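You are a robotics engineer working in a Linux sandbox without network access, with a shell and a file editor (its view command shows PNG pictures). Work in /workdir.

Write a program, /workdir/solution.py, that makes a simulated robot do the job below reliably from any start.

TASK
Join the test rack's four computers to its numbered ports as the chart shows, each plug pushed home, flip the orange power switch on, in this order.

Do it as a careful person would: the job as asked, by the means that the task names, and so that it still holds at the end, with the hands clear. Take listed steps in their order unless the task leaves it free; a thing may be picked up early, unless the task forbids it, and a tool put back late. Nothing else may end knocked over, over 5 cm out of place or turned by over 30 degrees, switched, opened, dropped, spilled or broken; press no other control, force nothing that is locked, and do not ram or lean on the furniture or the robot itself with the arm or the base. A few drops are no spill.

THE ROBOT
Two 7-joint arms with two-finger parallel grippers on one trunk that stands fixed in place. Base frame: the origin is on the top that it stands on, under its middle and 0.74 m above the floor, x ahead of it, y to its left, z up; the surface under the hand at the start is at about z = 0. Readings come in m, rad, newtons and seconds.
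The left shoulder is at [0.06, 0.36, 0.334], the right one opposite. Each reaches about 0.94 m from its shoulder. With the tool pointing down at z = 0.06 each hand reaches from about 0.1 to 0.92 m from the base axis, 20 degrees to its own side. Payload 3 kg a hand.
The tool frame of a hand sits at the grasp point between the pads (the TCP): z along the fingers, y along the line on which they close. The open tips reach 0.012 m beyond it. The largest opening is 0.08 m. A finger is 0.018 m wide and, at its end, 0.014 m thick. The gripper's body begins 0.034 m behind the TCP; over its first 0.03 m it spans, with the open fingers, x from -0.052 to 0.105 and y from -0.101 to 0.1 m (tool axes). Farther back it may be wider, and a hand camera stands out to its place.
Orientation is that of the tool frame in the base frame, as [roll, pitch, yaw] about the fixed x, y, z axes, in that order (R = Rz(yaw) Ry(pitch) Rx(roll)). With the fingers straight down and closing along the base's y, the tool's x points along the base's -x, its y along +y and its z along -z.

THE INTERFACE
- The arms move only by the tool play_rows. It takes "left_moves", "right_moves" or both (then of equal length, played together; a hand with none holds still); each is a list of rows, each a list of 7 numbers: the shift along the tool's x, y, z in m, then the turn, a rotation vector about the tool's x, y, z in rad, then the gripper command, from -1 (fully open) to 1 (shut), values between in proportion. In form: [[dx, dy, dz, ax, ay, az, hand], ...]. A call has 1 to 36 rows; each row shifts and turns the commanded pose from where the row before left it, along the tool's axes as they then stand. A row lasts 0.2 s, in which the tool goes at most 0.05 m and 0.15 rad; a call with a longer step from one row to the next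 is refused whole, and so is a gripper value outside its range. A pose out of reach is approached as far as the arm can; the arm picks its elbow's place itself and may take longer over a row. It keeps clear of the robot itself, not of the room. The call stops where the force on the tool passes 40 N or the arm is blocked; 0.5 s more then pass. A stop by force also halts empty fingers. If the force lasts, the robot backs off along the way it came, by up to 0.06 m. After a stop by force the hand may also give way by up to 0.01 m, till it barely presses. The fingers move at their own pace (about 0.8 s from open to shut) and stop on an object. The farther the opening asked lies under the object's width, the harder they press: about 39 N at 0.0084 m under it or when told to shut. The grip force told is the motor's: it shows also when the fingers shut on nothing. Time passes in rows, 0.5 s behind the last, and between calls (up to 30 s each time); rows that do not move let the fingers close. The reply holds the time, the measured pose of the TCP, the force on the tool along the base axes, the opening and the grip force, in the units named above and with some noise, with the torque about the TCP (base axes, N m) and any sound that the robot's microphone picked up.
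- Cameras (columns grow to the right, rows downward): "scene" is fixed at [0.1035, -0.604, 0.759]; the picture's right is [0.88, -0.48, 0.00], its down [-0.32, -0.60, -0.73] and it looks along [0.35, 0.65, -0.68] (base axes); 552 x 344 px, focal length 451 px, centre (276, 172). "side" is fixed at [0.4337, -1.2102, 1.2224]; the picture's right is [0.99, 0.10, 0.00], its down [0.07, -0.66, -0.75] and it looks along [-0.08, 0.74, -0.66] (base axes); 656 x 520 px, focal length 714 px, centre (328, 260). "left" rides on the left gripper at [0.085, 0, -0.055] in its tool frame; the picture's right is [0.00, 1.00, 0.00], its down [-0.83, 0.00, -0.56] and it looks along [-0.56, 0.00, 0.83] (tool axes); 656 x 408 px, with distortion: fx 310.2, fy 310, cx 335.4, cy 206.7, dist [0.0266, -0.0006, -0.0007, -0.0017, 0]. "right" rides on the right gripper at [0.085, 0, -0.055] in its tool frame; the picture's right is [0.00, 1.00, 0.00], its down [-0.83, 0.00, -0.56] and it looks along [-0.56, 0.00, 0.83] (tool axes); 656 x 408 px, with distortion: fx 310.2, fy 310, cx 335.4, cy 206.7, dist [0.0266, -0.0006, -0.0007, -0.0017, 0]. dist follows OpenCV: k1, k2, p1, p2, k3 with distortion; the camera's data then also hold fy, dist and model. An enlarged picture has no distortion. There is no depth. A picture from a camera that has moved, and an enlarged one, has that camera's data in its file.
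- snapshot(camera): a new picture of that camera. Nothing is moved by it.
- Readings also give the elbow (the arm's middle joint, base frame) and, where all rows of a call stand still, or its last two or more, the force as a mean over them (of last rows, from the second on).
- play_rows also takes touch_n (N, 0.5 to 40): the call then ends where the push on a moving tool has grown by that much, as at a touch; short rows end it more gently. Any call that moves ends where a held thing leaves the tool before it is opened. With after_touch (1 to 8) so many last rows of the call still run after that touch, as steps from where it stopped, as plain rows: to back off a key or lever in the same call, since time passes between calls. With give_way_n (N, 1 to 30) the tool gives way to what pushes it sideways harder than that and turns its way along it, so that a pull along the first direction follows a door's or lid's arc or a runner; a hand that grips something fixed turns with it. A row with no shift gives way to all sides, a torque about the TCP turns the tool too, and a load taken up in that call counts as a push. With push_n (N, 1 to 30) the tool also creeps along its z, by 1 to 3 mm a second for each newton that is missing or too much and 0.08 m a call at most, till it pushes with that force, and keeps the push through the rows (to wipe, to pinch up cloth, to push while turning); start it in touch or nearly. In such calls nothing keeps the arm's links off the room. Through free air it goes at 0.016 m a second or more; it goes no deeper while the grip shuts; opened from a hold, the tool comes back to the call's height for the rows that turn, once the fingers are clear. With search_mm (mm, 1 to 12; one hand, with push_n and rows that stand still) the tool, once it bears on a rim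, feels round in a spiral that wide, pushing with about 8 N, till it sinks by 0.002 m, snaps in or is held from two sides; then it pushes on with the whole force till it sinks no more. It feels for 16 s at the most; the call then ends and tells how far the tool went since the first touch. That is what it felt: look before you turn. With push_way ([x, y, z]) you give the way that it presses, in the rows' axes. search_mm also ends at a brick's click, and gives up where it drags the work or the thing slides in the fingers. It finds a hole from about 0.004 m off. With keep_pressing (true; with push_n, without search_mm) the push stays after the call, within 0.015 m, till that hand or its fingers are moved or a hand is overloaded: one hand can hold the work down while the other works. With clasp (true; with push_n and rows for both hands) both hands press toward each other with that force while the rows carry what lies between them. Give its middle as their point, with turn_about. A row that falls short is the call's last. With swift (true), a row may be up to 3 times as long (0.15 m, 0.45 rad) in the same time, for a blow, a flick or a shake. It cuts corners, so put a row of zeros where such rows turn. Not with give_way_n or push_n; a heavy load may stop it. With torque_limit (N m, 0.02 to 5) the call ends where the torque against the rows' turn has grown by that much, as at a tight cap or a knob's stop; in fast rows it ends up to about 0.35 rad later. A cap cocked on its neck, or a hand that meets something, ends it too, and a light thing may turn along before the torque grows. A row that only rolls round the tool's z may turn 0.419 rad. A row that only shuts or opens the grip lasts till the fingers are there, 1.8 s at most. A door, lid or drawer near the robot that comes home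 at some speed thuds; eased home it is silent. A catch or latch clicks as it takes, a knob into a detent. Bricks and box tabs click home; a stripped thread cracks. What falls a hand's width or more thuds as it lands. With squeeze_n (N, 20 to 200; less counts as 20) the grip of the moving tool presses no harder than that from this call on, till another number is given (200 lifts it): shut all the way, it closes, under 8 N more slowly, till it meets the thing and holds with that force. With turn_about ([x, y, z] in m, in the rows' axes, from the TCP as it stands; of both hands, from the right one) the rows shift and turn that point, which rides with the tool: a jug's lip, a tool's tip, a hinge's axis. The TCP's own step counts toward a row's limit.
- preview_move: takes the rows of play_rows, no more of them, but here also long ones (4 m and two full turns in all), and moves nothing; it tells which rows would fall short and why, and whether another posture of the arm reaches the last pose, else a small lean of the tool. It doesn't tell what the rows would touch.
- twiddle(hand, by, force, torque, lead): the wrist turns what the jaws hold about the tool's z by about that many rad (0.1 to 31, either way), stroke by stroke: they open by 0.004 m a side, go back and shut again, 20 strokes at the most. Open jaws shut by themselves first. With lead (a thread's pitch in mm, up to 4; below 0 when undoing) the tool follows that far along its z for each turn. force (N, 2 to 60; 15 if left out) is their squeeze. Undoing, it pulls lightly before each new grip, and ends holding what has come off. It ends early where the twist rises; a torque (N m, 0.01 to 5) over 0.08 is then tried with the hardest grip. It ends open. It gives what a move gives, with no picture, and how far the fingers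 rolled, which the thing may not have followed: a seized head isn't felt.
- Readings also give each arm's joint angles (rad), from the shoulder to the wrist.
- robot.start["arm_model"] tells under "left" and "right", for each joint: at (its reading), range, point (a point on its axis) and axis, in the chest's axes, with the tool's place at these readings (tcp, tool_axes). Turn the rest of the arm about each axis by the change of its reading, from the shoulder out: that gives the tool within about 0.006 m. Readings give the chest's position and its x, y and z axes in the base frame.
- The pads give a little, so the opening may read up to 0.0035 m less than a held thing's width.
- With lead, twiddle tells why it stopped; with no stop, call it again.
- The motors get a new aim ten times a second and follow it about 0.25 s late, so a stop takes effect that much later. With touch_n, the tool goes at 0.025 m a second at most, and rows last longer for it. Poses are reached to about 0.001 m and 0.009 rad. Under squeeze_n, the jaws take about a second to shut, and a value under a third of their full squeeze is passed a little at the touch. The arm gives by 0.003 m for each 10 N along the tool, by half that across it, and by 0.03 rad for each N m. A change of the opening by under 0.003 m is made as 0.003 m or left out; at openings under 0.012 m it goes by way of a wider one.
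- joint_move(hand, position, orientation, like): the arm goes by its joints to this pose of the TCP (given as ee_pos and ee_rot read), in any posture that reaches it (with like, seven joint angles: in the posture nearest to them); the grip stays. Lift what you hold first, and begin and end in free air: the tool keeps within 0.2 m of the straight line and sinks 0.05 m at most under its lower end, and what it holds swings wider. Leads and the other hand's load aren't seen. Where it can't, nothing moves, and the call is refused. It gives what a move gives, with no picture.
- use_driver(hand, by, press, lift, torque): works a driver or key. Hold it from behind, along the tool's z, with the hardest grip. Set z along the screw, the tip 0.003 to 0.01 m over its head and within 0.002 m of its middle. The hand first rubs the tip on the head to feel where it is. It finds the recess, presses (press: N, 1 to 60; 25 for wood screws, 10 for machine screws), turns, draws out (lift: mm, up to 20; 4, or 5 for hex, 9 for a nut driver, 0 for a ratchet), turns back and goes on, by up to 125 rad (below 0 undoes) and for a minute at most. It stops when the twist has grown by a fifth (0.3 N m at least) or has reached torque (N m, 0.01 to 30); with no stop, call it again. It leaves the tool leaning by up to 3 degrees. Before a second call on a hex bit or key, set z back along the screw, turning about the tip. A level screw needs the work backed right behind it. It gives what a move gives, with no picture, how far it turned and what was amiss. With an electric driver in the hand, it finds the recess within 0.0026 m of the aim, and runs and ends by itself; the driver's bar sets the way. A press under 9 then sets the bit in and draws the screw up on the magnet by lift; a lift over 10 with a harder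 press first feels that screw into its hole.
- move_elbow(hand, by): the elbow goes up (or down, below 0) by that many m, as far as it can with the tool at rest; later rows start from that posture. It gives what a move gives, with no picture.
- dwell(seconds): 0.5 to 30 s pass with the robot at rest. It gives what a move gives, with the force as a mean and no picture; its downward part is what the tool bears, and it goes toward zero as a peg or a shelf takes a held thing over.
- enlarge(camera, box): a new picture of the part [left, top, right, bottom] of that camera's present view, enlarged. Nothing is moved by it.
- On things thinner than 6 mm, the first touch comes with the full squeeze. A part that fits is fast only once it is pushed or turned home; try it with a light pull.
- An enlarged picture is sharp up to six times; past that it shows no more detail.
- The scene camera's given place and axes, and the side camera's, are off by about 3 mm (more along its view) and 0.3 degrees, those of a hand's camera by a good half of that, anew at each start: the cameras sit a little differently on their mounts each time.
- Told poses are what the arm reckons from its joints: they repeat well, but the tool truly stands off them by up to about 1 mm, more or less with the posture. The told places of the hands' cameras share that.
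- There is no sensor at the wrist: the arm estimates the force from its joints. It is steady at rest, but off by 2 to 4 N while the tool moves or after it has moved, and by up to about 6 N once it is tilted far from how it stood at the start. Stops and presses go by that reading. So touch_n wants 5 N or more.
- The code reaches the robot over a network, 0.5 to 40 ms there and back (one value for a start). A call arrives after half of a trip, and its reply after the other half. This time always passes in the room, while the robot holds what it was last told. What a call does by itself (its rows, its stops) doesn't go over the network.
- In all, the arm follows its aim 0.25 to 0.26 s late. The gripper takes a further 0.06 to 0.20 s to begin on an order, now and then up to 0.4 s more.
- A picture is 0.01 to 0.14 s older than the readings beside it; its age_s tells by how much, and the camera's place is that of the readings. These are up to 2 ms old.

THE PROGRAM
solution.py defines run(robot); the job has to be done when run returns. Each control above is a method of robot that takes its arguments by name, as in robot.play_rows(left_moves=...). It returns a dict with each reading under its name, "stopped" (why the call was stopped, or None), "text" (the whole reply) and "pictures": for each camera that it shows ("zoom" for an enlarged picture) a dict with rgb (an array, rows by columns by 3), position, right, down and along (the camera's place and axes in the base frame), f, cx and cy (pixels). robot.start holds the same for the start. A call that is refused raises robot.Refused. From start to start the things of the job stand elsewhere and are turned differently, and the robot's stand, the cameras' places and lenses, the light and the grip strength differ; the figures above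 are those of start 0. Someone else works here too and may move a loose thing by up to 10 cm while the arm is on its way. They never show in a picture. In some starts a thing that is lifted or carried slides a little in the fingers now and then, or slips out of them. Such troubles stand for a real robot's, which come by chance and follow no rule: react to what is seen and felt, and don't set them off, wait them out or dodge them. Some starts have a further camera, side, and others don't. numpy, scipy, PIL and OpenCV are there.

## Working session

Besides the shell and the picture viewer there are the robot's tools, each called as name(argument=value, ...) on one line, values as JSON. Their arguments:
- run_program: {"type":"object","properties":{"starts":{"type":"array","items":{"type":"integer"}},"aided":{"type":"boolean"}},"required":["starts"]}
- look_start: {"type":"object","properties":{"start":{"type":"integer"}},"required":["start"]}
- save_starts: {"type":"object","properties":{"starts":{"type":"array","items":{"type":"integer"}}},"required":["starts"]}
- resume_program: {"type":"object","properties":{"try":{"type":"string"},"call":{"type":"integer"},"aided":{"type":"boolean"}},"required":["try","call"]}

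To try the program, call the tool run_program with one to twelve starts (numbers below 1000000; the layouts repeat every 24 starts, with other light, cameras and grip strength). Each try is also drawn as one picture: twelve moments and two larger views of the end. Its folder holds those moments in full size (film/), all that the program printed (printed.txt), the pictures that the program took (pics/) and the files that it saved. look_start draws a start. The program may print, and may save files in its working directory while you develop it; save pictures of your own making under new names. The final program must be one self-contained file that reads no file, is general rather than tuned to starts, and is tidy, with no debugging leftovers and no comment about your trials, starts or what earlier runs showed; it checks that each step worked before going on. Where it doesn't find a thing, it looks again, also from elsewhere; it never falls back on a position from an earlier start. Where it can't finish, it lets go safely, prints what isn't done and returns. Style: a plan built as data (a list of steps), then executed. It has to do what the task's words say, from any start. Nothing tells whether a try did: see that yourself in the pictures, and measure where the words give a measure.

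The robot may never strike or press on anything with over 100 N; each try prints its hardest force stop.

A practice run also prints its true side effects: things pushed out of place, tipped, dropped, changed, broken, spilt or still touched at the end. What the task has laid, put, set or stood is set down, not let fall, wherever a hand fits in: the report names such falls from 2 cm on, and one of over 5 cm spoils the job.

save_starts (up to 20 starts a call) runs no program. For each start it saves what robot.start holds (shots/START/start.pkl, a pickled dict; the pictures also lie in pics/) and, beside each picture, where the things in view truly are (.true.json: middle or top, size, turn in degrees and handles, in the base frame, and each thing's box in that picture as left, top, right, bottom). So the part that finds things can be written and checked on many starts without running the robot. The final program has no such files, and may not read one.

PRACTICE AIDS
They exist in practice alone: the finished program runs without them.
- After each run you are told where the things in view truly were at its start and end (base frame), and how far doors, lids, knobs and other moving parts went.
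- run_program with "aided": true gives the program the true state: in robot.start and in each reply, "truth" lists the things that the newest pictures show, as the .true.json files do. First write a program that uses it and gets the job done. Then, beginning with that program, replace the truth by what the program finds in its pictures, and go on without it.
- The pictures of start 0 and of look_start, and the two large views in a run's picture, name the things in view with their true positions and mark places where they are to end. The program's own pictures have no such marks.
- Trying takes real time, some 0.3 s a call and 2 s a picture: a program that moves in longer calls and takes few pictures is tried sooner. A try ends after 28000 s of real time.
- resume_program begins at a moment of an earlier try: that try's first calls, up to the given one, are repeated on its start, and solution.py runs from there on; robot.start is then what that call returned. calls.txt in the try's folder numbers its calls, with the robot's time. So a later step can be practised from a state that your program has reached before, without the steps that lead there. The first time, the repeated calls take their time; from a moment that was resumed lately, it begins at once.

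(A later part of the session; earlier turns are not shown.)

run_program(starts=[35,36,37,45,46,47], aided=true)

```text
start 35: the program ran to its end; ended at 857 s after 508 calls; force stops 0; side effects: none; picture: runs/033_start35/film.png
truly, at the start (base frame, m): red patch lead middle [0.298, 0.287, 0.004]; red plug middle [0.219, 0.19, 0.006], turned 156.0 degrees; red plug middle [0.26, 0.162, 0.006], turned 156.0 degrees; yellow patch lead middle [0.327, 0.285, 0.004]; yellow plug middle [0.318, 0.158, 0.006], turned -173.0 degrees; yellow plug middle [0.361, 0.16, 0.006], turned -175.0 degrees; green patch lead middle [0.277, -0.029, 0.004]; green plug middle [0.194, 0.07, 0.006], turned 30.0 degrees; green plug middle [0.233, 0.09, 0.006], turned 29.0 degrees; blue patch lead middle [0.31, -0.084, 0.003]; blue plug middle [0.334, 0.05, 0.006], turned -20.0 degrees; blue plug middle [0.378, 0.017, 0.006], turned -16.0 degrees; orange power switch middle [0.436, -0.021, 0.089], slid to 0.0 (shut 0.0, open 0.016); patch chart middle [0.642, 0.023, 0.187], turned -92.0 degrees
truly, at the end (base frame, m): red patch lead middle [0.314, 0.142, 0.028]; red plug middle [0.404, 0.017, 0.049], turned -90.0 degrees; red plug middle [0.404, 0.281, 0.048], turned -89.0 degrees; yellow patch lead middle [0.309, 0.179, 0.025]; yellow plug middle [0.404, 0.145, 0.048], turned -90.0 degrees; yellow plug middle [0.404, 0.211, 0.048], turned -90.0 degrees; green patch lead middle [0.303, -0.036, 0.026]; green plug middle [0.405, 0.081, 0.048], turned -90.0 degrees; green plug middle [0.404, -0.151, 0.048], turned -91.0 degrees; blue patch lead middle [0.293, -0.079, 0.022]; blue plug middle [0.404, -0.015, 0.048], turned -89.0 degrees; blue plug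 middle [0.404, -0.081, 0.048], turned -89.0 degrees; orange power switch middle [0.452, -0.021, 0.089], slid to 0.016 (shut 0.0, open 0.016)
truly, parts that move: orange power switch slides from 0 (shut) to 16 (open) mm: 0 at the start, 0 to 16 on the way, 16 at the end
make room: a move fell short
plug the blue lead into its port: the blue plug sits badly in the fingers
END 8 seated, t=857

start 36: the program ran to its end; ended at 811 s after 481 calls; force stops 0; side effects: none; picture: runs/033_start36/film.png
truly, at the start (base frame, m): red patch lead middle [0.261, 0.431, 0.003]; red plug middle [0.241, 0.305, 0.006], turned -179.0 degrees; red plug middle [0.285, 0.306, 0.006], turned -179.0 degrees; yellow patch lead middle [0.35, 0.335, 0.003]; yellow plug middle [0.285, 0.224, 0.006], turned 160.0 degrees; yellow plug middle [0.327, 0.209, 0.006], turned 160.0 degrees; green patch lead middle [0.178, 0.061, 0.003]; green plug middle [0.228, 0.179, 0.006], turned -33.0 degrees; green plug middle [0.265, 0.155, 0.006], turned -33.0 degrees; blue patch lead middle [0.392, -0.116, 0.003]; blue plug middle [0.32, -0.01, 0.006], turned 24.0 degrees; blue plug middle [0.36, 0.008, 0.006], turned 24.0 degrees; orange power switch middle [0.436, 0.079, 0.089], slid to 0.0 (shut 0.0, open 0.016); patch chart middle [0.636, 0.205, 0.187], turned -88.0 degrees; air station hood middle [0.325, -0.22, 0.032], turned -90.0 degrees; air station base middle [0.325, -0.22, 0.024], turned -90.0 degrees
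truly, at the end (base frame, m): red patch lead middle [0.299, 0.249, 0.031]; red plug middle [0.404, 0.117, 0.048], turned -90.0 degrees; red plug middle [0.404, 0.381, 0.048], turned -90.0 degrees; yellow patch lead middle [0.281, 0.28, 0.023]; yellow plug middle [0.404, 0.245, 0.048], turned -90.0 degrees; yellow plug middle [0.404, 0.311, 0.047], turned -91.0 degrees; green patch lead middle [0.293, 0.066, 0.028]; green plug middle [0.404, 0.181, 0.048], turned -90.0 degrees; green plug middle [0.404, -0.051, 0.048], turned -90.0 degrees; blue patch lead middle [0.283, 0.04, 0.023]; blue plug middle [0.404, 0.085, 0.048], turned -90.0 degrees; blue plug middle [0.404, 0.019, 0.048], turned -90.0 degrees; orange power switch middle [0.452, 0.079, 0.089], slid to 0.016 (shut 0.0, open 0.016); patch chart middle [0.636, 0.205, 0.187], turned -88.0 degrees
truly, parts that move: orange power switch slides from 0 (shut) to 16 (open) mm: 0 at the start, 0 to 16 on the way, 16 at the end
make room: the blue plug does not lie as it was seen
plug the red lead into its computer: the arm finds no way to that pose
plug the red lead into its computer: the arm finds no way to that pose
plug the red lead into its computer: the arm finds no way to that pose
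plug the red lead into its computer: the arm finds no way to that pose
plug the yellow lead into its port: something is in the fingers' way at the yellow plug
END 8 seated, t=811

start 37: the program ran to its end; ended at 531 s after 341 calls; force stops 0; side effects: none; picture: runs/033_start37/film.png
truly, at the start (base frame, m): red patch lead middle [0.217, 0.239, 0.003]; red plug middle [0.213, 0.111, 0.006], turned -172.0 degrees; red plug middle [0.257, 0.118, 0.006], turned -172.0 degrees; yellow patch lead middle [0.292, 0.274, 0.003]; yellow plug middle [0.323, 0.15, 0.006], turned -156.0 degrees; yellow plug middle [0.363, 0.167, 0.006], turned -156.0 degrees; green patch lead middle [0.275, -0.095, 0.003]; green plug middle [0.215, 0.018, 0.006], turned 14.0 degrees; green plug middle [0.259, 0.033, 0.007], turned 18.0 degrees; blue patch lead middle [0.295, -0.071, 0.005]; blue plug middle [0.316, 0.06, 0.006], turned -21.0 degrees; blue plug middle [0.359, 0.035, 0.006], turned -15.0 degrees; orange power switch middle [0.436, -0.021, 0.089], slid to 0.0 (shut 0.0, open 0.016); patch chart middle [0.636, 0.088, 0.187], turned -93.0 degrees
truly, at the end (base frame, m): red patch lead middle [0.298, 0.149, 0.031]; red plug middle [0.404, 0.017, 0.048], turned -90.0 degrees; red plug middle [0.404, 0.281, 0.048], turned -90.0 degrees; yellow patch lead middle [0.281, 0.179, 0.024]; yellow plug middle [0.404, 0.145, 0.048], turned -90.0 degrees; yellow plug middle [0.404, 0.211, 0.048], turned -90.0 degrees; green patch lead middle [0.294, -0.035, 0.026]; green plug middle [0.404, 0.081, 0.049], turned -90.0 degrees; green plug middle [0.404, -0.151, 0.048], turned -90.0 degrees; blue patch lead middle [0.281, -0.054, 0.024]; blue plug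 middle [0.404, -0.015, 0.048], turned -89.0 degrees; blue plug middle [0.404, -0.081, 0.048], turned -90.0 degrees; orange power switch middle [0.452, -0.021, 0.089], slid to 0.016 (shut 0.0, open 0.016)
truly, parts that move: orange power switch slides from 0 (shut) to 16 (open) mm: 0 at the start, 0 to 16 on the way, 16 at the end
END 8 seated, t=531

start 45: the program ran to its end; ended at 524 s after 324 calls; force stops 0; side effects: none; picture: runs/033_start45/film.png
truly, at the start (base frame, m): red patch lead middle [0.285, 0.24, 0.003]; red plug middle [0.202, 0.143, 0.006], turned 149.0 degrees; red plug middle [0.239, 0.12, 0.006], turned 149.0 degrees; yellow patch lead middle [0.277, 0.179, 0.006]; yellow plug middle [0.278, 0.048, 0.006], turned -161.0 degrees; yellow plug middle [0.319, 0.062, 0.006], turned -161.0 degrees; green patch lead middle [0.264, -0.192, 0.003]; green plug middle [0.219, -0.072, 0.006], turned 14.0 degrees; green plug middle [0.255, -0.066, 0.006], turned 13.0 degrees; blue patch lead middle [0.31, -0.192, 0.004]; blue plug middle [0.302, -0.063, 0.006], turned -3.0 degrees; blue plug middle [0.344, -0.07, 0.006], turned -2.0 degrees; orange power switch middle [0.436, -0.071, 0.089], slid to 0.0 (shut 0.0, open 0.016); patch chart middle [0.617, 0.075, 0.187], turned -90.0 degrees; air station hood middle [0.325, -0.37, 0.032], turned -90.0 degrees; scrap tray middle [0.44, -0.462, 0.011], turned -90.0 degrees
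truly, at the end (base frame, m): red patch lead middle [0.3, 0.099, 0.027]; red plug middle [0.404, -0.033, 0.049], turned -90.0 degrees; red plug middle [0.404, 0.231, 0.048], turned -90.0 degrees; yellow patch lead middle [0.285, 0.144, 0.027]; yellow plug middle [0.404, 0.095, 0.048], turned -90.0 degrees; yellow plug middle [0.404, 0.162, 0.048], turned -91.0 degrees; green patch lead middle [0.294, -0.088, 0.029]; green plug middle [0.404, 0.031, 0.049], turned -90.0 degrees; green plug middle [0.404, -0.201, 0.048], turned -91.0 degrees; blue patch lead middle [0.303, -0.138, 0.029]; blue plug middle [0.405, -0.065, 0.048], turned -90.0 degrees; blue plug middle [0.404, -0.131, 0.048], turned -90.0 degrees; orange power switch middle [0.452, -0.071, 0.089], slid to 0.016 (shut 0.0, open 0.016)
truly, parts that move: orange power switch slides from 0 (shut) to 16 (open) mm: 0 at the start, 0 to 16 on the way, 16 at the end
END 8 seated, t=524

start 46: the program ran to its end; ended at 537 s after 337 calls; force stops 0; side effects: none; picture: runs/033_start46/film.png
truly, at the start (base frame, m): red patch lead middle [0.206, 0.283, 0.003]; red plug middle [0.185, 0.156, 0.006], turned -179.0 degrees; red plug middle [0.229, 0.157, 0.006], turned -179.0 degrees; yellow patch lead middle [0.387, 0.287, 0.003]; yellow plug middle [0.334, 0.174, 0.006], turned 157.0 degrees; yellow plug middle [0.374, 0.157, 0.006], turned 157.0 degrees; green patch lead middle [0.294, -0.05, 0.003]; green plug middle [0.231, 0.061, 0.006], turned 21.0 degrees; green plug middle [0.269, 0.075, 0.006], turned 15.0 degrees; blue patch lead middle [0.352, -0.068, 0.004]; blue plug middle [0.337, 0.059, 0.006], turned -2.0 degrees; blue plug middle [0.381, 0.057, 0.006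], turned -3.0 degrees; orange power switch middle [0.436, -0.021, 0.089], slid to 0.0 (shut 0.0, open 0.016); patch chart middle [0.635, 0.131, 0.187], turned -92.0 degrees
truly, at the end (base frame, m): red patch lead middle [0.298, 0.149, 0.031]; red plug middle [0.405, 0.017, 0.048], turned -90.0 degrees; red plug middle [0.404, 0.281, 0.048], turned -90.0 degrees; yellow patch lead middle [0.282, 0.167, 0.024]; yellow plug middle [0.404, 0.145, 0.048], turned -90.0 degrees; yellow plug middle [0.404, 0.211, 0.048], turned -90.0 degrees; green patch lead middle [0.296, -0.034, 0.028]; green plug middle [0.404, 0.081, 0.049], turned -90.0 degrees; green plug middle [0.404, -0.151, 0.048], turned -91.0 degrees; blue patch lead middle [0.283, -0.058, 0.022]; blue plug middle [0.404, -0.015, 0.048], turned -90.0 degrees; blue plug middle [0.404, -0.081, 0.048], turned -90.0 degrees; orange power switch middle [0.452, -0.021, 0.089], slid to 0.016 (shut 0.0, open 0.016)
truly, parts that move: orange power switch slides from 0 (shut) to 16 (open) mm: 0 at the start, 0 to 16 on the way, 16 at the end
END 8 seated, t=537

start 47: the program ran to its end; ended at 37 s after 42 calls; force stops 0; side effects: none; picture: runs/033_start47/film.png
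truly, at the start (base frame, m): red patch lead middle [0.217, 0.306, 0.003]; red plug middle [0.247, 0.181, 0.006], turned -157.0 degrees; red plug middle [0.287, 0.198, 0.006], turned -157.0 degrees; yellow patch lead middle [0.336, 0.213, 0.003]; yellow plug middle [0.261, 0.108, 0.006], turned 159.0 degrees; yellow plug middle [0.302, 0.092, 0.006], turned 159.0 degrees; green patch lead middle [0.175, -0.093, 0.003]; green plug middle [0.23, 0.023, 0.006], turned -35.0 degrees; green plug middle [0.266, -0.003, 0.006], turned -35.0 degrees; blue patch lead middle [0.377, -0.161, 0.003]; blue plug middle [0.326, -0.043, 0.006], turned 16.0 degrees; blue plug middle [0.369, -0.033, 0.006], turned 14.0 degrees; orange power switch middle [0.436, -0.021, 0.089], slid to 0.0 (shut 0.0, open 0.016); patch chart middle [0.612, 0.045, 0.187], turned -91.0 degrees
truly, at the end (base frame, m): red patch lead middle [0.217, 0.306, 0.003]; red plug middle [0.247, 0.181, 0.006], turned -157.0 degrees; red plug middle [0.287, 0.198, 0.006], turned -157.0 degrees; yellow patch lead middle [0.336, 0.213, 0.003]; yellow plug middle [0.261, 0.108, 0.006], turned 159.0 degrees; yellow plug middle [0.302, 0.092, 0.006], turned 159.0 degrees; green patch lead middle [0.175, -0.093, 0.003]; green plug middle [0.23, 0.023, 0.006], turned -35.0 degrees; green plug middle [0.266, -0.003, 0.006], turned -35.0 degrees; blue patch lead middle [0.377, -0.161, 0.003]; blue plug middle [0.326, -0.043, 0.006], turned 16.0 degrees; blue plug middle [0.369, -0.033, 0.006], turned 14.0 degrees; orange power switch middle [0.436, -0.021, 0.089], slid to 0.0 (shut 0.0, open 0.016)
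truly, parts that move: orange power switch slides from 0 (shut) to 16 (open) mm: 0 at the start, 0 to 0 on the way, 0 at the end
read the chart: the chart's lines are not all in view
read the chart: the chart's lines are not all in view
read the chart: the chart's lines are not all in view
read the chart: the chart's lines are not all in view
read the chart: the chart's lines are not all in view
Not done: read the chart
END 0 seated, t=37
```

```bash
cd /workdir; python dev/sum.py runs/033_*; cat src/d_rack.py; ls runs/033_start47; cat dev/vm.py; cat runs/033_start47/log.txt | cut -c1-150 | head -60
```

```text
033_start35 | r:sk-0.4:t0.45:roll 
   !!v011 make room: a move fell short
   REFUSED REFUSED REFUSED REFUSED REFUSED REFUSED | (r:sk-0.4:t0.45:roll) (g:t0.25) (r:roll) [s] (b:t0.25) [^] (g:t0.25) (g:t0.25) (b:t0.25) (b:roll) (y:roll) [s] yr <ok> b <ok> g <ok> [s] [s] [s] rr:roll <ok2> [s] [s] [s] yr <ok> b:sk-0.4:t0.25:roll@-0.06 
   !!v057 plug the blue lead into its port: the blue plug sits badly in the fingers
   [s] br@-0.06 <ok> g:t0.25 <ok> r:sk-0.2 <ok> <click> END8
033_start36 g <ok> | [s] b 
   !!v014 make room: the blue plug does not lie as it was seen
   | rr:sk0.4:roll (REFUSED) (b:sk0.2) (b:a0) (r:roll) (y) (y:sk-0.4:roll) [s] yr <ok> b <ok> (rr:sk0.4:roll) rr:sk0.4:t0.45 REFUSED REFUSED REFUSED REFUSED REFUSED REFUSED 
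   !!v037 plug the red lead into its computer: the arm finds no way to that pose
   rr:sk0.2:t0.45 REFUSED REFUSED REFUSED REFUSED REFUSED REFUSED 
   !!v038 plug the red lead into its computer: the arm finds no way to that pose
   (rr:sk0.2:roll) rr:sk0.4:t0.45:roll REFUSED REFUSED REFUSED REFUSED REFUSED REFUSED 
   !!v041 plug the red lead into its computer: the arm finds no way to that pose
   (rr:sk0.2:roll) rr:sk0.2:t0.45:roll REFUSED REFUSED REFUSED REFUSED REFUSED REFUSED 
   !!v044 plug the red lead into its computer: the arm finds no way to that pose
   (rr:sk0.2:roll) rr:sk0.4:t0.25:roll <ok2> (rr:sk0.2) yL:roll 
   !!v053 plug the yellow lead into its port: something is in the fingers' way at the yellow plug
   yr:roll <ok> b <ok> g:t0.25 <ok> rr:roll <ok> <click> END8
033_start37 rr <ok> | (g) (g) [s] (b:t0.25:roll) (y) (b) [s] [s] (r:t0.25) [s] yr <ok> b <ok> g@-0.04 <ok> yr <ok> b <ok> g <ok> rr <ok> <click> END8
033_start45 | (gL:t0.25) (g) (y:t0.25) (b) [s] [s] yr <ok> b <ok> g <ok> rr:sk0.2:t0.25 <ok> (r) [s] yr <ok> b <ok> g <ok> rr <ok> <click> END8
033_start46 rr <ok> | (g) (g) (g) [s] [s] [s] [s] yr <ok> b <ok> g <ok> (r) [s] yr <ok> (g) b <ok> g <ok> rr <ok> <click> END8
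033_start47 
   !!v007 read the chart: the chart's lines are not all in view
   
   !!v011 read the chart: the chart's lines are not all in view
   
   !!v015 read the chart: the chart's lines are not all in view
   
   !!v019 read the chart: the chart's lines are not all in view
   
   !!v023 read the chart: the chart's lines are not all in view
   
   !!v023 Not done: read the chart
   END0
def colour_maps(rgb):
    """For each lead's colour, how surely each pixel has it (0 to 1)."""
    image = cv2.GaussianBlur(rgb.astype(np.float32), (0, 0), 0.6)
    some = image[::4, ::4].reshape(-1, 3) + 1
    grey = some[(some.min(1) > 0.7 * some.max(1)) & (some.max(1) > 30)]
    if len(grey):
        image /= np.median(grey / grey.mean(1, keepdims=True), axis=0)
    hue, saturation, value = cv2.split(cv2.cvtColor(image, cv2.COLOR_RGB2HSV))
    maps = {}
    for name, own in LEAD_HUES.items():
        vivid = saturation * value / (value + 12) * np.clip((22 - abs((hue - own + 180) % 360 - 180)) / 6, 0, 1)
        full = np.maximum(cv2.dilate(vivid, np.ones((7, 7), np.uint8)), 0.45)
        maps[name] = np.clip((vivid / full - 0.33) / 0.45, 0, 1)
    return maps


def paleness(rgb):
    return np.sqrt(rgb.min(2).astype(np.float32))


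def frame_pattern(sideways, scale):
    """How jack frames at these places look on the rack's face, at so many m a pixel."""
    size = np.array([2 * max(abs(sideways)) + 0.025, 0.019]) // scale
    across, down = [(np.arange(4 * n) - (4 * n - 1) / 2) * scale / 4 for n in size]
    across, down = abs(across[:, None] + sideways).min(1), abs(down)[:, None]
    frames = [(across < half[0]) & (down < half[1]) for half in (FRAME_OUTER, FRAME_INNER)]
    pattern = (frames[0] & ~frames[1]).astype(np.float32)
    return cv2.GaussianBlur(cv2.resize(pattern, size.astype(int), interpolation=cv2.INTER_AREA), (0, 0), 0.8)


class Rack:
    """The rack's place: the middle of its face at table height, and its heading."""

    def __init__(self, origin, heading):
        self.origin, self.heading = origin, heading
        self.axes = turn([0, 0, heading])
        self.inward, self.left = self.axes.T[:2]

    def point(self, depth, sideways, height):
        return self.origin + np.stack(np.broadcast_arrays(depth, sideways, height), -1) @ self.axes.T

    def local(self, points):
        """Depth behind the face (below 0 in front of it), distance to the left, height."""
        return (points - self.origin) @ self.axes

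    def jack(self, number):
        return self.point(0, JACK_SIDEWAYS[number], JACK_HEIGHT)

    def match(self, view, image, middle, pattern, scale, reach):
        """Score and place of the pattern on the face, within reach (across, up) of a point."""
        margin = (np.array(reach) / scale).astype(int)
        face = view.flatten(image, middle, -self.left, -UP, pattern.shape[::-1] + 2 * margin, scale)
        score, where = best_match(cv2.matchTemplate(face, pattern, cv2.TM_CCOEFF_NORMED))
        if where is None:
            return 0.0, middle
        across, down = (where - margin) * scale
        return score, middle - across * self.left - down * UP

    def spot_jacks(self, view):
        """The pixel of each jack that shows near its expected place."""
        pale, pattern = paleness(view.rgb), frame_pattern(np.zeros(1), 2.5e-4)
        matches = {number: self.match(view, pale, self.jack(number), pattern, 2.5e-4, (0.008, 0.008))
                   for number in range(len(JACK_SIDEWAYS)) if view.shows(self.jack(number), 20)}
        return {number: view.pixels(place) for number, (score, place) in matches.items() if score > 0.55}

    def loop_area(self, jacks):
        """Points of the table over which a lead hangs once it joins these two jacks."""
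        middle, half = JACK_SIDEWAYS[list(jacks)].mean(), np.ptp(JACK_SIDEWAYS[list(jacks)]) / 2 + 0.02
        angle, share = np.reshape(np.meshgrid(np.linspace(0, np.pi, 41), np.linspace(0, 1, 9)), (2, -1))
        return self.point(-LOOP_REACH * np.sin(angle), middle + share * half * np.cos(angle), 0)


def find_rack(view):
    """Search the picture for the row of ten jacks."""
    pale, pattern, found = paleness(view.rgb), frame_pattern(JACK_SIDEWAYS, 0.0015), []
    for heading, distance in product(np.linspace(-0.15, 0.15, 11), np.arange(0.1, 0.36, 0.004)):
        rack = Rack(view.place * [1, 1, 0] + distance * level(heading), heading)
        score, middle = rack.match(view, pale, rack.point(0, 0, JACK_HEIGHT), pattern, 0.0015, (0.2, 0.004))
        found.append((score, Rack(middle * [1, 1, 0], heading)))
    score, rack = max(found, key=lambda item: item[0])
    return rack if score > 0.4 and len(rack.spot_jacks(view)) >= 6 else None


def fit_rack(rack, camera, shots):
    """Fit the rack's place and the camera's to the jacks seen from several poses of the tool."""
    def placed(unknowns):
        return Rack(np.r_[unknowns[:2], 0], unknowns[2])

    def misses(unknowns):
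        return [camera.view(*pose).pixels(placed(unknowns).jack(number)) - pixel
                for pose, seen in shots for number, pixel in seen.items()]

    return placed(camera.adjust(misses, [*rack.origin[:2], rack.heading]))


def glyph(patch):
    """The pale sign nearest the middle of a dark patch, cropped and scaled for comparison."""
    rows, columns = patch.shape
    core = patch[rows // 4:-rows // 4, columns // 4:-columns // 4]
    dark, light = np.percentile(core, [10, 95])
    _, labels, boxes, middles = cv2.connectedComponentsWithStats((patch > (dark + light) / 2).astype(np.uint8))
    signs = [n for n, (left, top, width, height, _) in enumerate(boxes)
             if n and height > rows / 5 and min(left, top, columns - left - width, rows - top - height) > 0]
    if not signs:
        raise Trouble("a label cannot be read")
    sign = min(signs, key=lambda n: np.hypot(*(middles[n] - [columns / 2, rows / 2])))
    left, top, width, height, _ = boxes[sign]
    shape = (labels[top:top + height, left:left + width] == sign).astype(np.float32)
    shape = cv2.GaussianBlur(cv2.resize(shape, (24, 32), interpolation=cv2.INTER_AREA), (0, 0), 1.2).ravel()
    shape -= shape.mean()
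    return shape / (np.linalg.norm(shape) + 1e-6)


def rack_label(view, rack, number):
    middle = rack.point(0, JACK_SIDEWAYS[number], LABEL_HEIGHT)
    return glyph(view.flatten(paleness(view.rgb), middle, -rack.left, -UP, (104, 104), 2.5e-4))


def chart_lines(view, rack):
    """Pixels of the left and right end of each coloured line on the chart, the top one first."""
    lines = {}
    for name, colour in colour_maps(view.rgb).items():
        count, labels, boxes, _ = cv2.connectedComponentsWithStats((colour > 0.5).astype(np.uint8))
        for part in sorted(range(1, count), key=lambda n: -boxes[n, 4])[:4]:
            pixels = np.argwhere(labels == part)[:, ::-1].astype(float)
            middle = pixels.mean(0)
            along, across = np.linalg.eigh(np.cov(pixels.T, bias=True))[1].T[::-1]
            spread = (pixels - middle) @ along
            ends = [middle + end * along for end in (spread.min(), spread.max())]
            if np.ptp(spread) > max(60, 40 * np.std((pixels - middle) @ across)):
                lines[name] = sorted(ends, key=lambda end: -view.ray(end) @ rack.left)
                break
    if len(lines) < len(LEAD_HUES):
        raise Trouble("the chart's lines are not all in view")
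    return dict(sorted(lines.items(), key=lambda line: -view.ray(np.mean(line[1], 0))[2]))


def read_chart(view, rack, labels):
    """For each lead's colour, the jacks (computer, port) whose labels stand at its line's ends."""
    lines = chart_lines(view, rack)
    corners = np.array([[end, row] for row in range(len(lines)) for end in (0, 1)], float)
    ends = np.reshape(list(lines.values()), (-1, 2))
    mapping = cv2.findHomography(corners, ends)[0]
    if mapping is None or abs(cv2.perspectiveTransform(corners[None], mapping)[0] - ends).max() > 6:
        raise Trouble("a part of the chart is hidden")
    tile = np.stack(np.meshgrid(np.linspace(-0.12, 0.12, 96), np.linspace(-0.45, 0.45, 96)), -1)
    pale = paleness(view.rgb)
    columns = [np.array([glyph(sample(pale, cv2.perspectiveTransform(tile + [across, row], mapping)))
                         for row in range(len(lines))]) @ np.transpose(labels) for across in (-0.115, 1.115)]
    columns.sort(key=lambda likeness: -likeness[:, COMPUTER_JACKS].max(1).sum())
    chosen = []
    for likeness, jacks in zip(columns, (COMPUTER_JACKS, PORT_JACKS)):
        rows, best = linear_sum_assignment(likeness[:, jacks], maximize=True)
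        if likeness[:, jacks][rows, best].min() < 0.75:
            raise Trouble("the chart's signs are not clear")
        chosen.append([jacks[n] for n in best])
    return dict(zip(lines, zip(*chosen)))


calls.txt
film
film.png
log.txt
pics
printed.txt
solution.py
v000_locate_rack.pkl
v001_locate_rack.pkl
v002_locate_rack.pkl
v003_locate_rack.pkl
v004_read_wiring.pkl
v005_read_wiring.pkl
v006_read_wiring.pkl
v007_read_wiring.pkl
v008_read_wiring.pkl
v009_read_wiring.pkl
v010_read_wiring.pkl
v011_read_wiring.pkl
v012_read_wiring.pkl
v013_read_wiring.pkl
v014_read_wiring.pkl
v015_read_wiring.pkl
v016_read_wiring.pkl
v017_read_wiring.pkl
v018_read_wiring.pkl
v019_read_wiring.pkl
v020_read_wiring.pkl
v021_read_wiring.pkl
v022_read_wiring.pkl
v023_read_wiring.pkl
import sys
exec(open('/workdir/dev/load.py').read())
import os
if os.path.exists("/workdir/tmp/"+sys.argv[1]+".png"): os.remove("/workdir/tmp/"+sys.argv[1]+".png")
out=sys.argv[1]; cols=int(sys.argv[2]); ims=[]
for f in sys.argv[3:]:
    v,d=vload(f); im=cv2.resize(v.rgb,(656,408)).copy(); cv2.putText(im,f.split('/')[-2][3:]+' '+f.split('/')[-1][:-4],(5,18),0,0.55,(255,255,255),1); ims.append(im)
while len(ims)%cols: ims.append(ims[0]*0)
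show(out,np.vstack([np.hstack(ims[i:i+cols]) for i in range(0,len(ims),cols)]))
> get_ready
  2 r play_ 439.6 -197.9 349.1 F 2 -1 1 w80.0  
  3 l play_ 439.4 362.9 408.6 F 1 -1 2 w80.0  
  4 l joint 449.6 359.6 499.7 F -0 -1 2 w80.0 [0.0, -0.5, -0.0, 2.2, -0.0, 1.5, 0.0] 
> locate_rack
  7 r joint 289.2 49.9 170.2 F 2 -3 -0 w80.0 [-0.1, 0.1, 1.2, 2.5, -0.6, 0.5, 1.6] 
  PIC v000_locate_rack b(369,-33,6|104,90) b(326,-43,6|106,90) g(266,-3,6|55,90) g(230,23,6|55,90) r(287,198,6|-67,90) r(247,181,6|-67,90) y(302,92,6|
< find_rack Rack(413.3,66.5,0.0000)
  11 r joint 313.3 206.5 125.1 F 1 -2 -1 w80.0 [1.3, 0.5, -0.1, 2.0, -0.3, 0.6, 1.4] 
  PIC v001_locate_rack b(369,-33,6|104,90) b(326,-43,6|106,90) g(266,-3,6|55,90) g(230,23,6|55,90) r(287,198,6|-67,90) r(247,181,6|-67,90) y(302,92,6|
  14 r joint 313.6 -73.5 125.0 F 1 0 -0 w80.0 [0.0, -0.1, 0.8, 2.8, -0.6, 0.2, 1.4] 
  PIC v002_locate_rack b(369,-33,6|104,90) b(326,-43,6|106,90) g(266,-3,6|55,90) g(230,23,6|55,90) r(287,198,6|-67,90) r(247,181,6|-67,90) y(302,92,6|
  15 r joint 272.8 66.4 200.4 F 0 -3 0 w80.0 [0.0, -0.1, 1.2, 2.5, -0.3, 0.6, 1.4] 
  PIC v003_locate_rack b(369,-33,6|104,90) b(326,-43,6|106,90) g(266,-3,6|55,90) g(230,23,6|55,90) r(287,198,6|-67,90) r(247,181,6|-67,90) y(302,92,6|
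< fit_rack Rack(411.9,66.4,-0.0001)
> read_wiring
  16 r joint 286.8 66.8 169.7 F 0 -2 -1 w80.0 [0.2, 0.1, 0.9, 2.5, -0.6, 0.6, 1.6] 
  PIC v004_read_wiring b(369,-33,6|104,90) b(326,-43,6|106,90) g(266,-3,6|55,90) g(230,23,6|55,90) r(287,198,6|-67,90) r(247,181,6|-67,90) y(302,92,6|
  PIC v005_read_wiring b(369,-33,6|104,90) b(326,-43,6|106,90) g(266,-3,6|55,90) g(230,23,6|55,90) r(287,198,6|-67,90) r(247,181,6|-67,90) y(302,92,6|
  PIC v006_read_wiring b(369,-33,6|104,90) b(326,-43,6|106,90) g(266,-3,6|55,90) g(230,23,6|55,90) r(287,198,6|-67,90) r(247,181,6|-67,90) y(302,92,6|
  18 r joint 357.0 26.0 450.5 F -1 -2 -2 w80.0 [0.3, -0.5, 0.6, 2.2, 0.0, 1.1, 0.9] 
  PIC v007_read_wiring b(369,-33,6|104,90) b(326,-43,6|106,90) g(266,-3,6|55,90) g(230,23,6|55,90) r(287,198,6|-67,90) r(247,181,6|-67,90) y(302,92,6|
!! read the chart: the chart's lines are not all in view
> read_wiring
  20 r joint 286.3 66.5 179.9 F 0 0 1 w80.0 [-0.1, 0.1, 1.2, 2.5, -0.6, 0.6, 1.6] 
  PIC v008_read_wiring b(369,-33,6|104,90) b(326,-43,6|106,90) g(266,-3,6|55,90) g(230,23,6|55,90) r(287,198,6|-67,90) r(247,181,6|-67,90) y(302,92,6|
  PIC v009_read_wiring b(369,-33,6|104,90) b(326,-43,6|106,90) g(266,-3,6|55,90) g(230,23,6|55,90) r(287,198,6|-67,90) r(247,181,6|-67,90) y(302,92,6|
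  PIC v010_read_wiring b(369,-33,6|104,90) b(326,-43,6|106,90) g(266,-3,6|55,90) g(230,23,6|55,90) r(287,198,6|-67,90) r(247,181,6|-67,90) y(302,92,6|
  22 r joint 357.2 -53.3 470.4 F 0 -0 0 w80.0 [0.0, -0.8, 0.7, 2.3, 0.3, 1.2, 0.5] 
  PIC v011_read_wiring b(369,-33,6|104,90) b(326,-43,6|106,90) g(266,-3,6|55,90) g(230,23,6|55,90) r(287,198,6|-67,90) r(247,181,6|-67,90) y(302,92,6|
!! read the chart: the chart's lines are not all in view
> read_wiring
  24 r joint 287.0 66.8 190.5 F 1 -1 0 w80.0 [-0.5, -0.1, 1.6, 2.5, -0.3, 0.5, 1.3] 
  PIC v012_read_wiring b(369,-33,6|104,90) b(326,-43,6|106,90) g(266,-3,6|55,90) g(230,23,6|55,90) r(287,198,6|-67,90) r(247,181,6|-67,90) y(302,92,6|
  PIC v013_read_wiring b(369,-33,6|104,90) b(326,-43,6|106,90) g(266,-3,6|55,90) g(230,23,6|55,90) r(287,198,6|-67,90) r(247,181,6|-67,90) y(302,92,6|
  PIC v014_read_wiring b(369,-33,6|104,90) b(326,-43,6|106,90) g(266,-3,6|55,90) g(230,23,6|55,90) r(287,198,6|-67,90) r(247,181,6|-67,90) y(302,92,6|
  27 r joint 356.8 106.4 469.9 F 1 0 -2 w80.0 [0.8, -0.1, 0.3, 1.9, -0.3, 1.2, 1.2] 
  PIC v015_read_wiring b(369,-33,6|104,90) b(326,-43,6|106,90) g(266,-3,6|55,90) g(230,23,6|55,90) r(287,198,6|-67,90) r(247,181,6|-67,90) y(302,92,6|
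!! read the chart: the chart's lines are not all in view
> read_wiring
  30 r joint 286.6 66.7 200.2 F 2 -0 1 w80.0 [-0.2, -0.1, 1.3, 2.5, -0.3, 0.6, 1.4] 
  PIC v016_read_wiring b(369,-33,6|104,90) b(326,-43,6|106,90) g(266,-3,6|55,90) g(230,23,6|55,90) r(287,198,6|-67,90) r(247,181,6|-67,90) y(302,92,6|
  PIC v017_read_wiring b(369,-33,6|104,90) b(326,-43,6|106,90) g(266,-3,6|55,90) g(230,23,6|55,90) r(287,198,6|-67,90) r(247,181,6|-67,90) y(302,92,6|
  PIC v018_read_wiring b(369,-33,6|104,90) b(326,-43,6|106,90) g(266,-3,6|55,90) g(230,23,6|55,90) r(287,198,6|-67,90) r(247,181,6|-67,90) y(302,92,6|
  32 r joint 356.7 26.2 499.9 F -1 1 -1 w80.0 [0.2, -0.5, 0.6, 2.1, 0.0, 1.2, 0.8] 
  PIC v019_read_wiring b(369,-33,6|104,90) b(326,-43,6|106,90) g(266,-3,6|55,90) g(230,23,6|55,90) r(287,198,6|-67,90) r(247,181,6|-67,90) y(302,92,6|
!! read the chart: the chart's lines are not all in view
> read_wiring
  33 r joint 287.4 66.4 210.1 F 1 -1 0 w80.0 [0.2, -0.1, 1.0, 2.5, -0.3, 0.6, 1.4] 
  PIC v020_read_wiring b(369,-33,6|104,90) b(326,-43,6|106,90) g(266,-3,6|55,90) g(230,23,6|55,90) r(287,198,6|-67,90) r(247,181,6|-67,90) y(302,92,6|
  PIC v021_read_wiring b(369,-33,6|104,90) b(326,-43,6|106,90) g(266,-3,6|55,90) g(230,23,6|55,90) r(287,198,6|-67,90) r(247,181,6|-67,90) y(302,92,6|
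  PIC v022_read_wiring b(369,-33,6|104,90) b(326,-43,6|106,90) g(266,-3,6|55,90) g(230,23,6|55,90) r(287,198,6|-67,90) r(247,181,6|-67,90) y(302,92,6|
  35 r joint 356.5 26.3 449.8 F 1 -1 -2 w80.0 [0.3, -0.5, 0.6, 2.2, 0.0, 1.1, 0.9] 
  PIC v023_read_wiring b(369,-33,6|104,90) b(326,-43,6|106,90) g(266,-3,6|55,90) g(230,23,6|55,90) r(287,198,6|-67,90) r(247,181,6|-67,90) y(302,92,6|
!! read the chart: the chart's lines are not all in view
  37 r joint 450.0 -360.3 499.8 F 1 1 0 w80.0 [0.0, -0.5, -0.0, 2.2, -0.0, 1.5, 0.0] 
!! Not done: read the chart
END {}
```

```bash
cd /workdir && python dev/vm.py m 2 runs/033_start47/v007* runs/033_start47/v011* runs/033_start47/v015* runs/033_start47/v019* runs/033_start46/v007* runs/033_start45/v007*; cat dev/load.py; cat src/c_view.py
```

```text
import pickle, glob, sys, time
import numpy as np
np.set_printoptions(precision=3, suppress=True, linewidth=170)
for f in sorted(glob.glob('/workdir/src/[a-z]_*.py')): exec(compile(open(f).read(), f, 'exec'))
def start(s): return pickle.load(open(f'/workdir/shots/{s}/start.pkl','rb'))
def vload(f):
    d=pickle.load(open(f,'rb')); v=View.__new__(View)
    for k in ('rgb','place','axes','focal','centre','distortion'): setattr(v,k,d[k])
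    return v,d
def show(name,im): cv2.imwrite('/workdir/tmp/'+name+'.png', im[:,:,::-1] if im.ndim==3 else im)
class View:
    """A picture and the camera that took it."""

    def __init__(self, picture, place, axes):
        self.rgb, self.place, self.axes = picture["rgb"], place, axes
        self.focal = np.array([picture["f"], picture.get("fy", picture["f"])])
        self.centre = np.array([picture["cx"], picture["cy"]]) - 0.5
        self.distortion = np.array(picture.get("dist", np.zeros(5)), float)

    def pixels(self, points):
        local = (np.asarray(points) - self.place) @ self.axes.T
        depth = np.maximum(local[..., 2], 1e-4)
        x, y = np.clip(local[..., 0] / depth, -3, 3), np.clip(local[..., 1] / depth, -3, 3)
        k1, k2, p1, p2, k3 = self.distortion
        square = x * x + y * y
        radial = 1 + square * (k1 + square * (k2 + square * k3))
        bent = np.stack([x * radial + 2 * p1 * x * y + p2 * (square + 2 * x * x),
                         y * radial + 2 * p2 * x * y + p1 * (square + 2 * y * y)], -1)
        return bent * self.focal + self.centre

    def ray(self, pixel):
        flat = ((np.asarray(pixel, float) - self.centre) / self.focal).reshape(1, 1, 2)
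        return np.r_[cv2.undistortPoints(flat, np.eye(3), self.distortion).ravel(), 1] @ self.axes

    def on_plane(self, direction, point, normal):
        return self.place + direction * ((point - self.place) @ normal) / (direction @ normal)

    def shows(self, points, border=0):
        pixels = self.pixels(points)
        size = np.array(self.rgb.shape[1::-1]) - 1
        return np.all((pixels >= border) & (pixels <= size - border), axis=-1)

    def sample(self, image, points):
        return sample(image, self.pixels(points))

    def flatten(self, image, middle, across, down, size, scale):
        """The image as it lies on a plane of the room: size in pixels, scale in m a pixel."""
        columns, rows = [(np.arange(n) - (n - 1) / 2) * scale for n in size]
        return self.sample(image, middle + columns[None, :, None] * across + rows[:, None, None] * down)


def sample(image, pixels):
    where = np.atleast_2d(pixels[..., 0]).astype(np.float32), np.atleast_2d(pixels[..., 1]).astype(np.float32)
    return cv2.remap(image, *where, cv2.INTER_LINEAR).reshape(pixels.shape[:-1] + image.shape[2:])


def log_brightness(rgb, blur=0.7):
    return cv2.GaussianBlur(np.log(rgb.astype(np.float32).mean(2) + 8), (0, 0), blur)


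def best_match(scores):
    """Highest score of a map and its (column, row), between pixels; None on the map's rim."""
    _, best, _, (column, row) = cv2.minMaxLoc(scores)
    if not (0 < column < scores.shape[1] - 1 and 0 < row < scores.shape[0] - 1):
        return best, None
    return best, np.array([column + peak_offset(*scores[row, column - 1:column + 2]),
                           row + peak_offset(*scores[row - 1:row + 2, column])])


# Edges of a dark finger pad: tool x, distance out from its gripping face, tool z; in mm.
PAD_EDGES = np.array([[[8.8, -1.1, 9.7], [8.8, 9.0, 9.8]], [[8.8, 9.0, 9.8], [8.8, 9.3, -5.5]],
                      [[8.8, 8.0, -5.7], [-8.8, 8.3, -5.4]], [[-8.8, 8.3, -5.4], [-8.8, 0, -5.2]],
                      [[-8.8, 0, -5.2], [-8.8, 0, 1.3]]]) * 1e-3


class Camera:
    """A hand's camera. Its told place on the hand is corrected by what it sees of known things."""

    def __init__(self, picture, place, axes, opening):
        self.picture, self.change, self.pads = picture, np.zeros(6), None
        self.told_place = axes.T @ (picture["position"] - place)
        self.told_axes = np.array([picture[key] for key in ("right", "down", "along")]) @ axes
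        self.opening = opening
        for _ in range(3):
            self.pads = self.spot_pads()
            self.adjust()

    def view(self, place, axes, picture=None):
        """The view from a pose of the tool."""
        return View(picture or self.picture, place + axes @ (self.told_place + self.change[:3]),
                    turn(self.change[3:]) @ self.told_axes @ axes.T)

    def pad_outlines(self, onward=0.0):
        """Pixels along the edges of both pads."""
        share = onward + np.linspace(0.12, 0.88, 12)[:, None]
        outline = (PAD_EDGES[:, :1] + share * np.diff(PAD_EDGES, axis=1) + [0, self.opening / 2, 0]).reshape(-1, 3)
        return self.view(np.zeros(3), np.eye(3)).pixels([outline, outline * [1, -1, 1]])

    def spot_pads(self):
        """Pixels of the middles of both pads' outlines in the first picture, or None."""
        bright, seen = log_brightness(self.picture["rgb"]), []
        shifts = np.stack(np.meshgrid(*[np.arange(-36.0, 37)] * 2), -1)
        for side, pixels, onward in zip((1, -1), self.pad_outlines(), self.pad_outlines(0.01)):
            outward = side * (onward - pixels)[:, ::-1] * [1, -1] / np.linalg.norm(onward - pixels, axis=1)[:, None]
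            contrast = sum(np.tanh(2 * (sample(bright, shifts + pixel + out) - sample(bright, shifts + pixel - out)))
                           for pixel, out in zip(pixels, outward)) / len(pixels)
            score, where = best_match(contrast.astype(np.float32))
            if where is None or score < 0.25:
                return None
            seen.append(pixels.mean(0) + where + shifts[0, 0])
        return np.array(seen)

    def adjust(self, misses=lambda unknowns: [], guess=()):
        """Fit the camera's place, with further unknowns, to the pads and to further misses in pixels."""
        def all_misses(values):
            self.change = values[:6]
            pads = [] if self.pads is None else self.pad_outlines().mean(1) - self.pads
            return np.r_[self.change / np.repeat([0.003, 0.006], 3), np.ravel(pads), np.ravel(misses(values[6:]))]

        values = least_squares(all_misses, np.r_[self.change, guess], loss="soft_l1", x_scale=1e-3).x
        self.change = values[:6]
        return values[6:]
```

View /workdir/tmp/m.png

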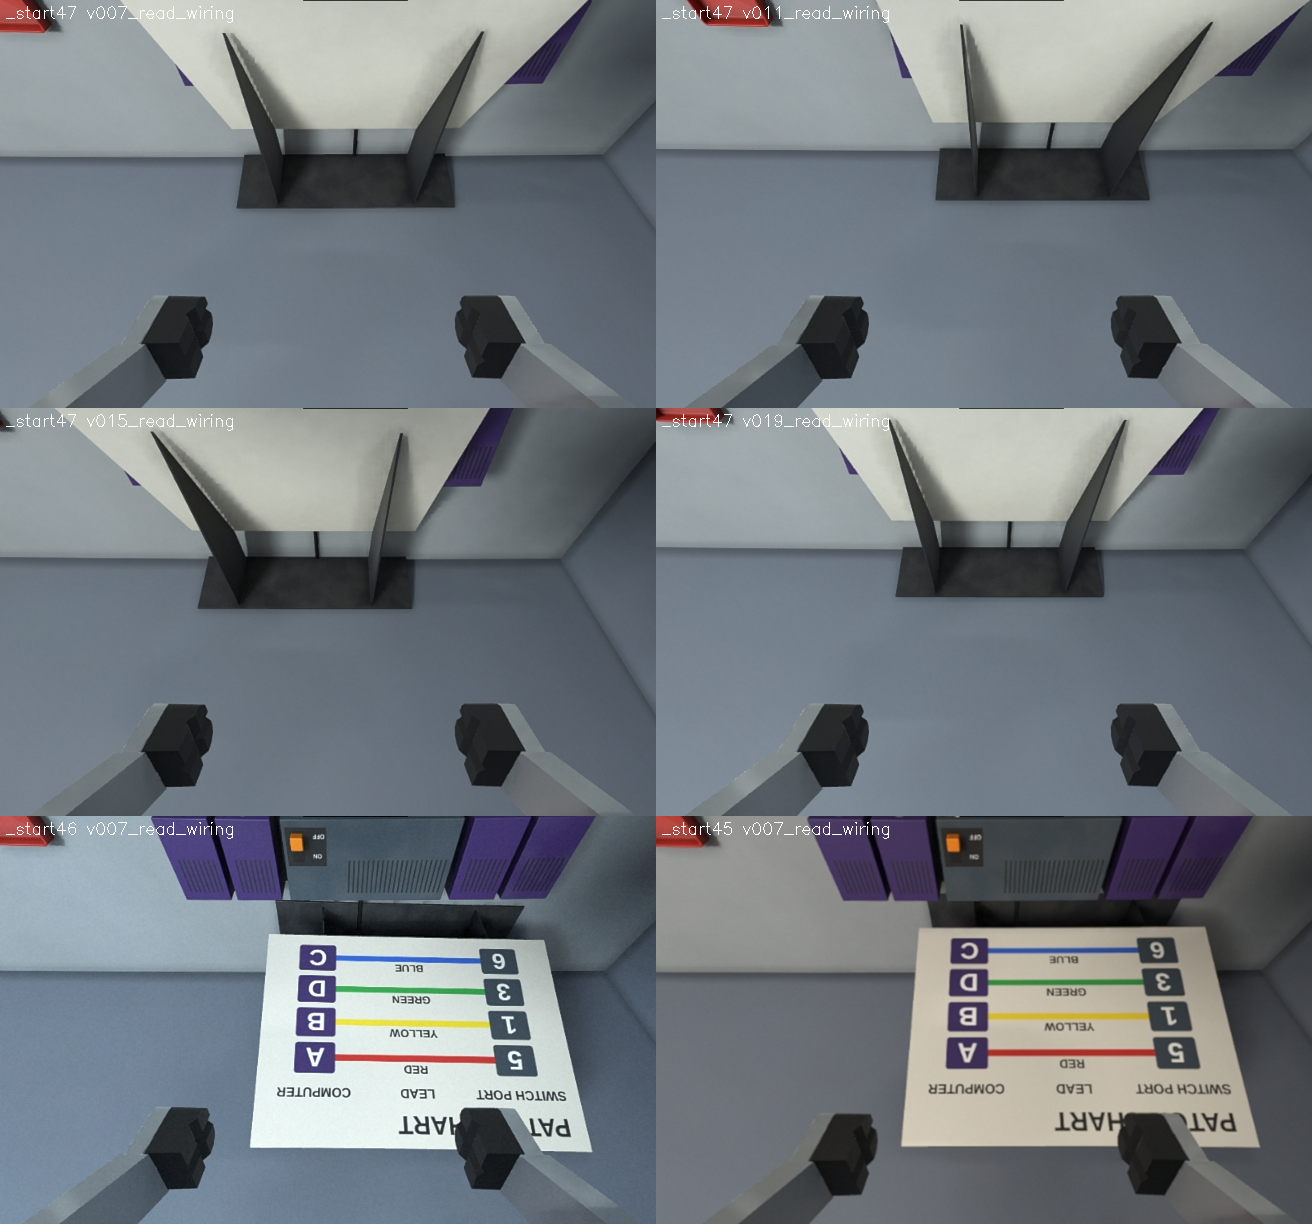

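```bash
cd /workdir && ls runs/033_start47/film runs/033_start47/pics | head -70; ls shots/23 shots/23/pics 2>/dev/null
```

```text
runs/033_start47/film:
00_0s.png
01_7s.png
02_7s.png
03_14s.png
04_14s.png
05_20s.png
06_20s.png
07_27s.png
08_27s.png
09_33s.png
10_33s.png
11_37s.png

runs/033_start47/pics:
000_left.json
000_left.png
000_right.json
000_right.png
000_scene.json
000_scene.png
000_side.json
000_side.png
006_right.json
006_right.png
008_right.json
008_right.png
011_right.json
011_right.png
013_right.json
013_right.png
015_zoom.json
015_zoom.png
016_zoom.json
016_zoom.png
017_zoom.json
017_zoom.png
019_right.json
019_right.png
022_zoom.json
022_zoom.png
023_zoom.json
023_zoom.png
024_zoom.json
024_zoom.png
026_right.json
026_right.png
028_zoom.json
028_zoom.png
029_zoom.json
029_zoom.png
030_zoom.json
030_zoom.png
033_right.json
033_right.png
035_zoom.json
035_zoom.png
036_zoom.json
036_zoom.png
037_zoom.json
037_zoom.png
039_right.json
039_right.png
042_zoom.json
042_zoom.png
043_zoom.json
043_zoom.png
044_zoom.json
044_zoom.png
046_right.json
shots/23:
pics
start.pkl

shots/23/pics:
000_left.json
000_left.png
000_left.true.json
000_right.json
000_right.png
000_right.true.json
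000_scene.json
000_scene.png
000_scene.true.json
000_side.json
000_side.png
000_side.true.json
```

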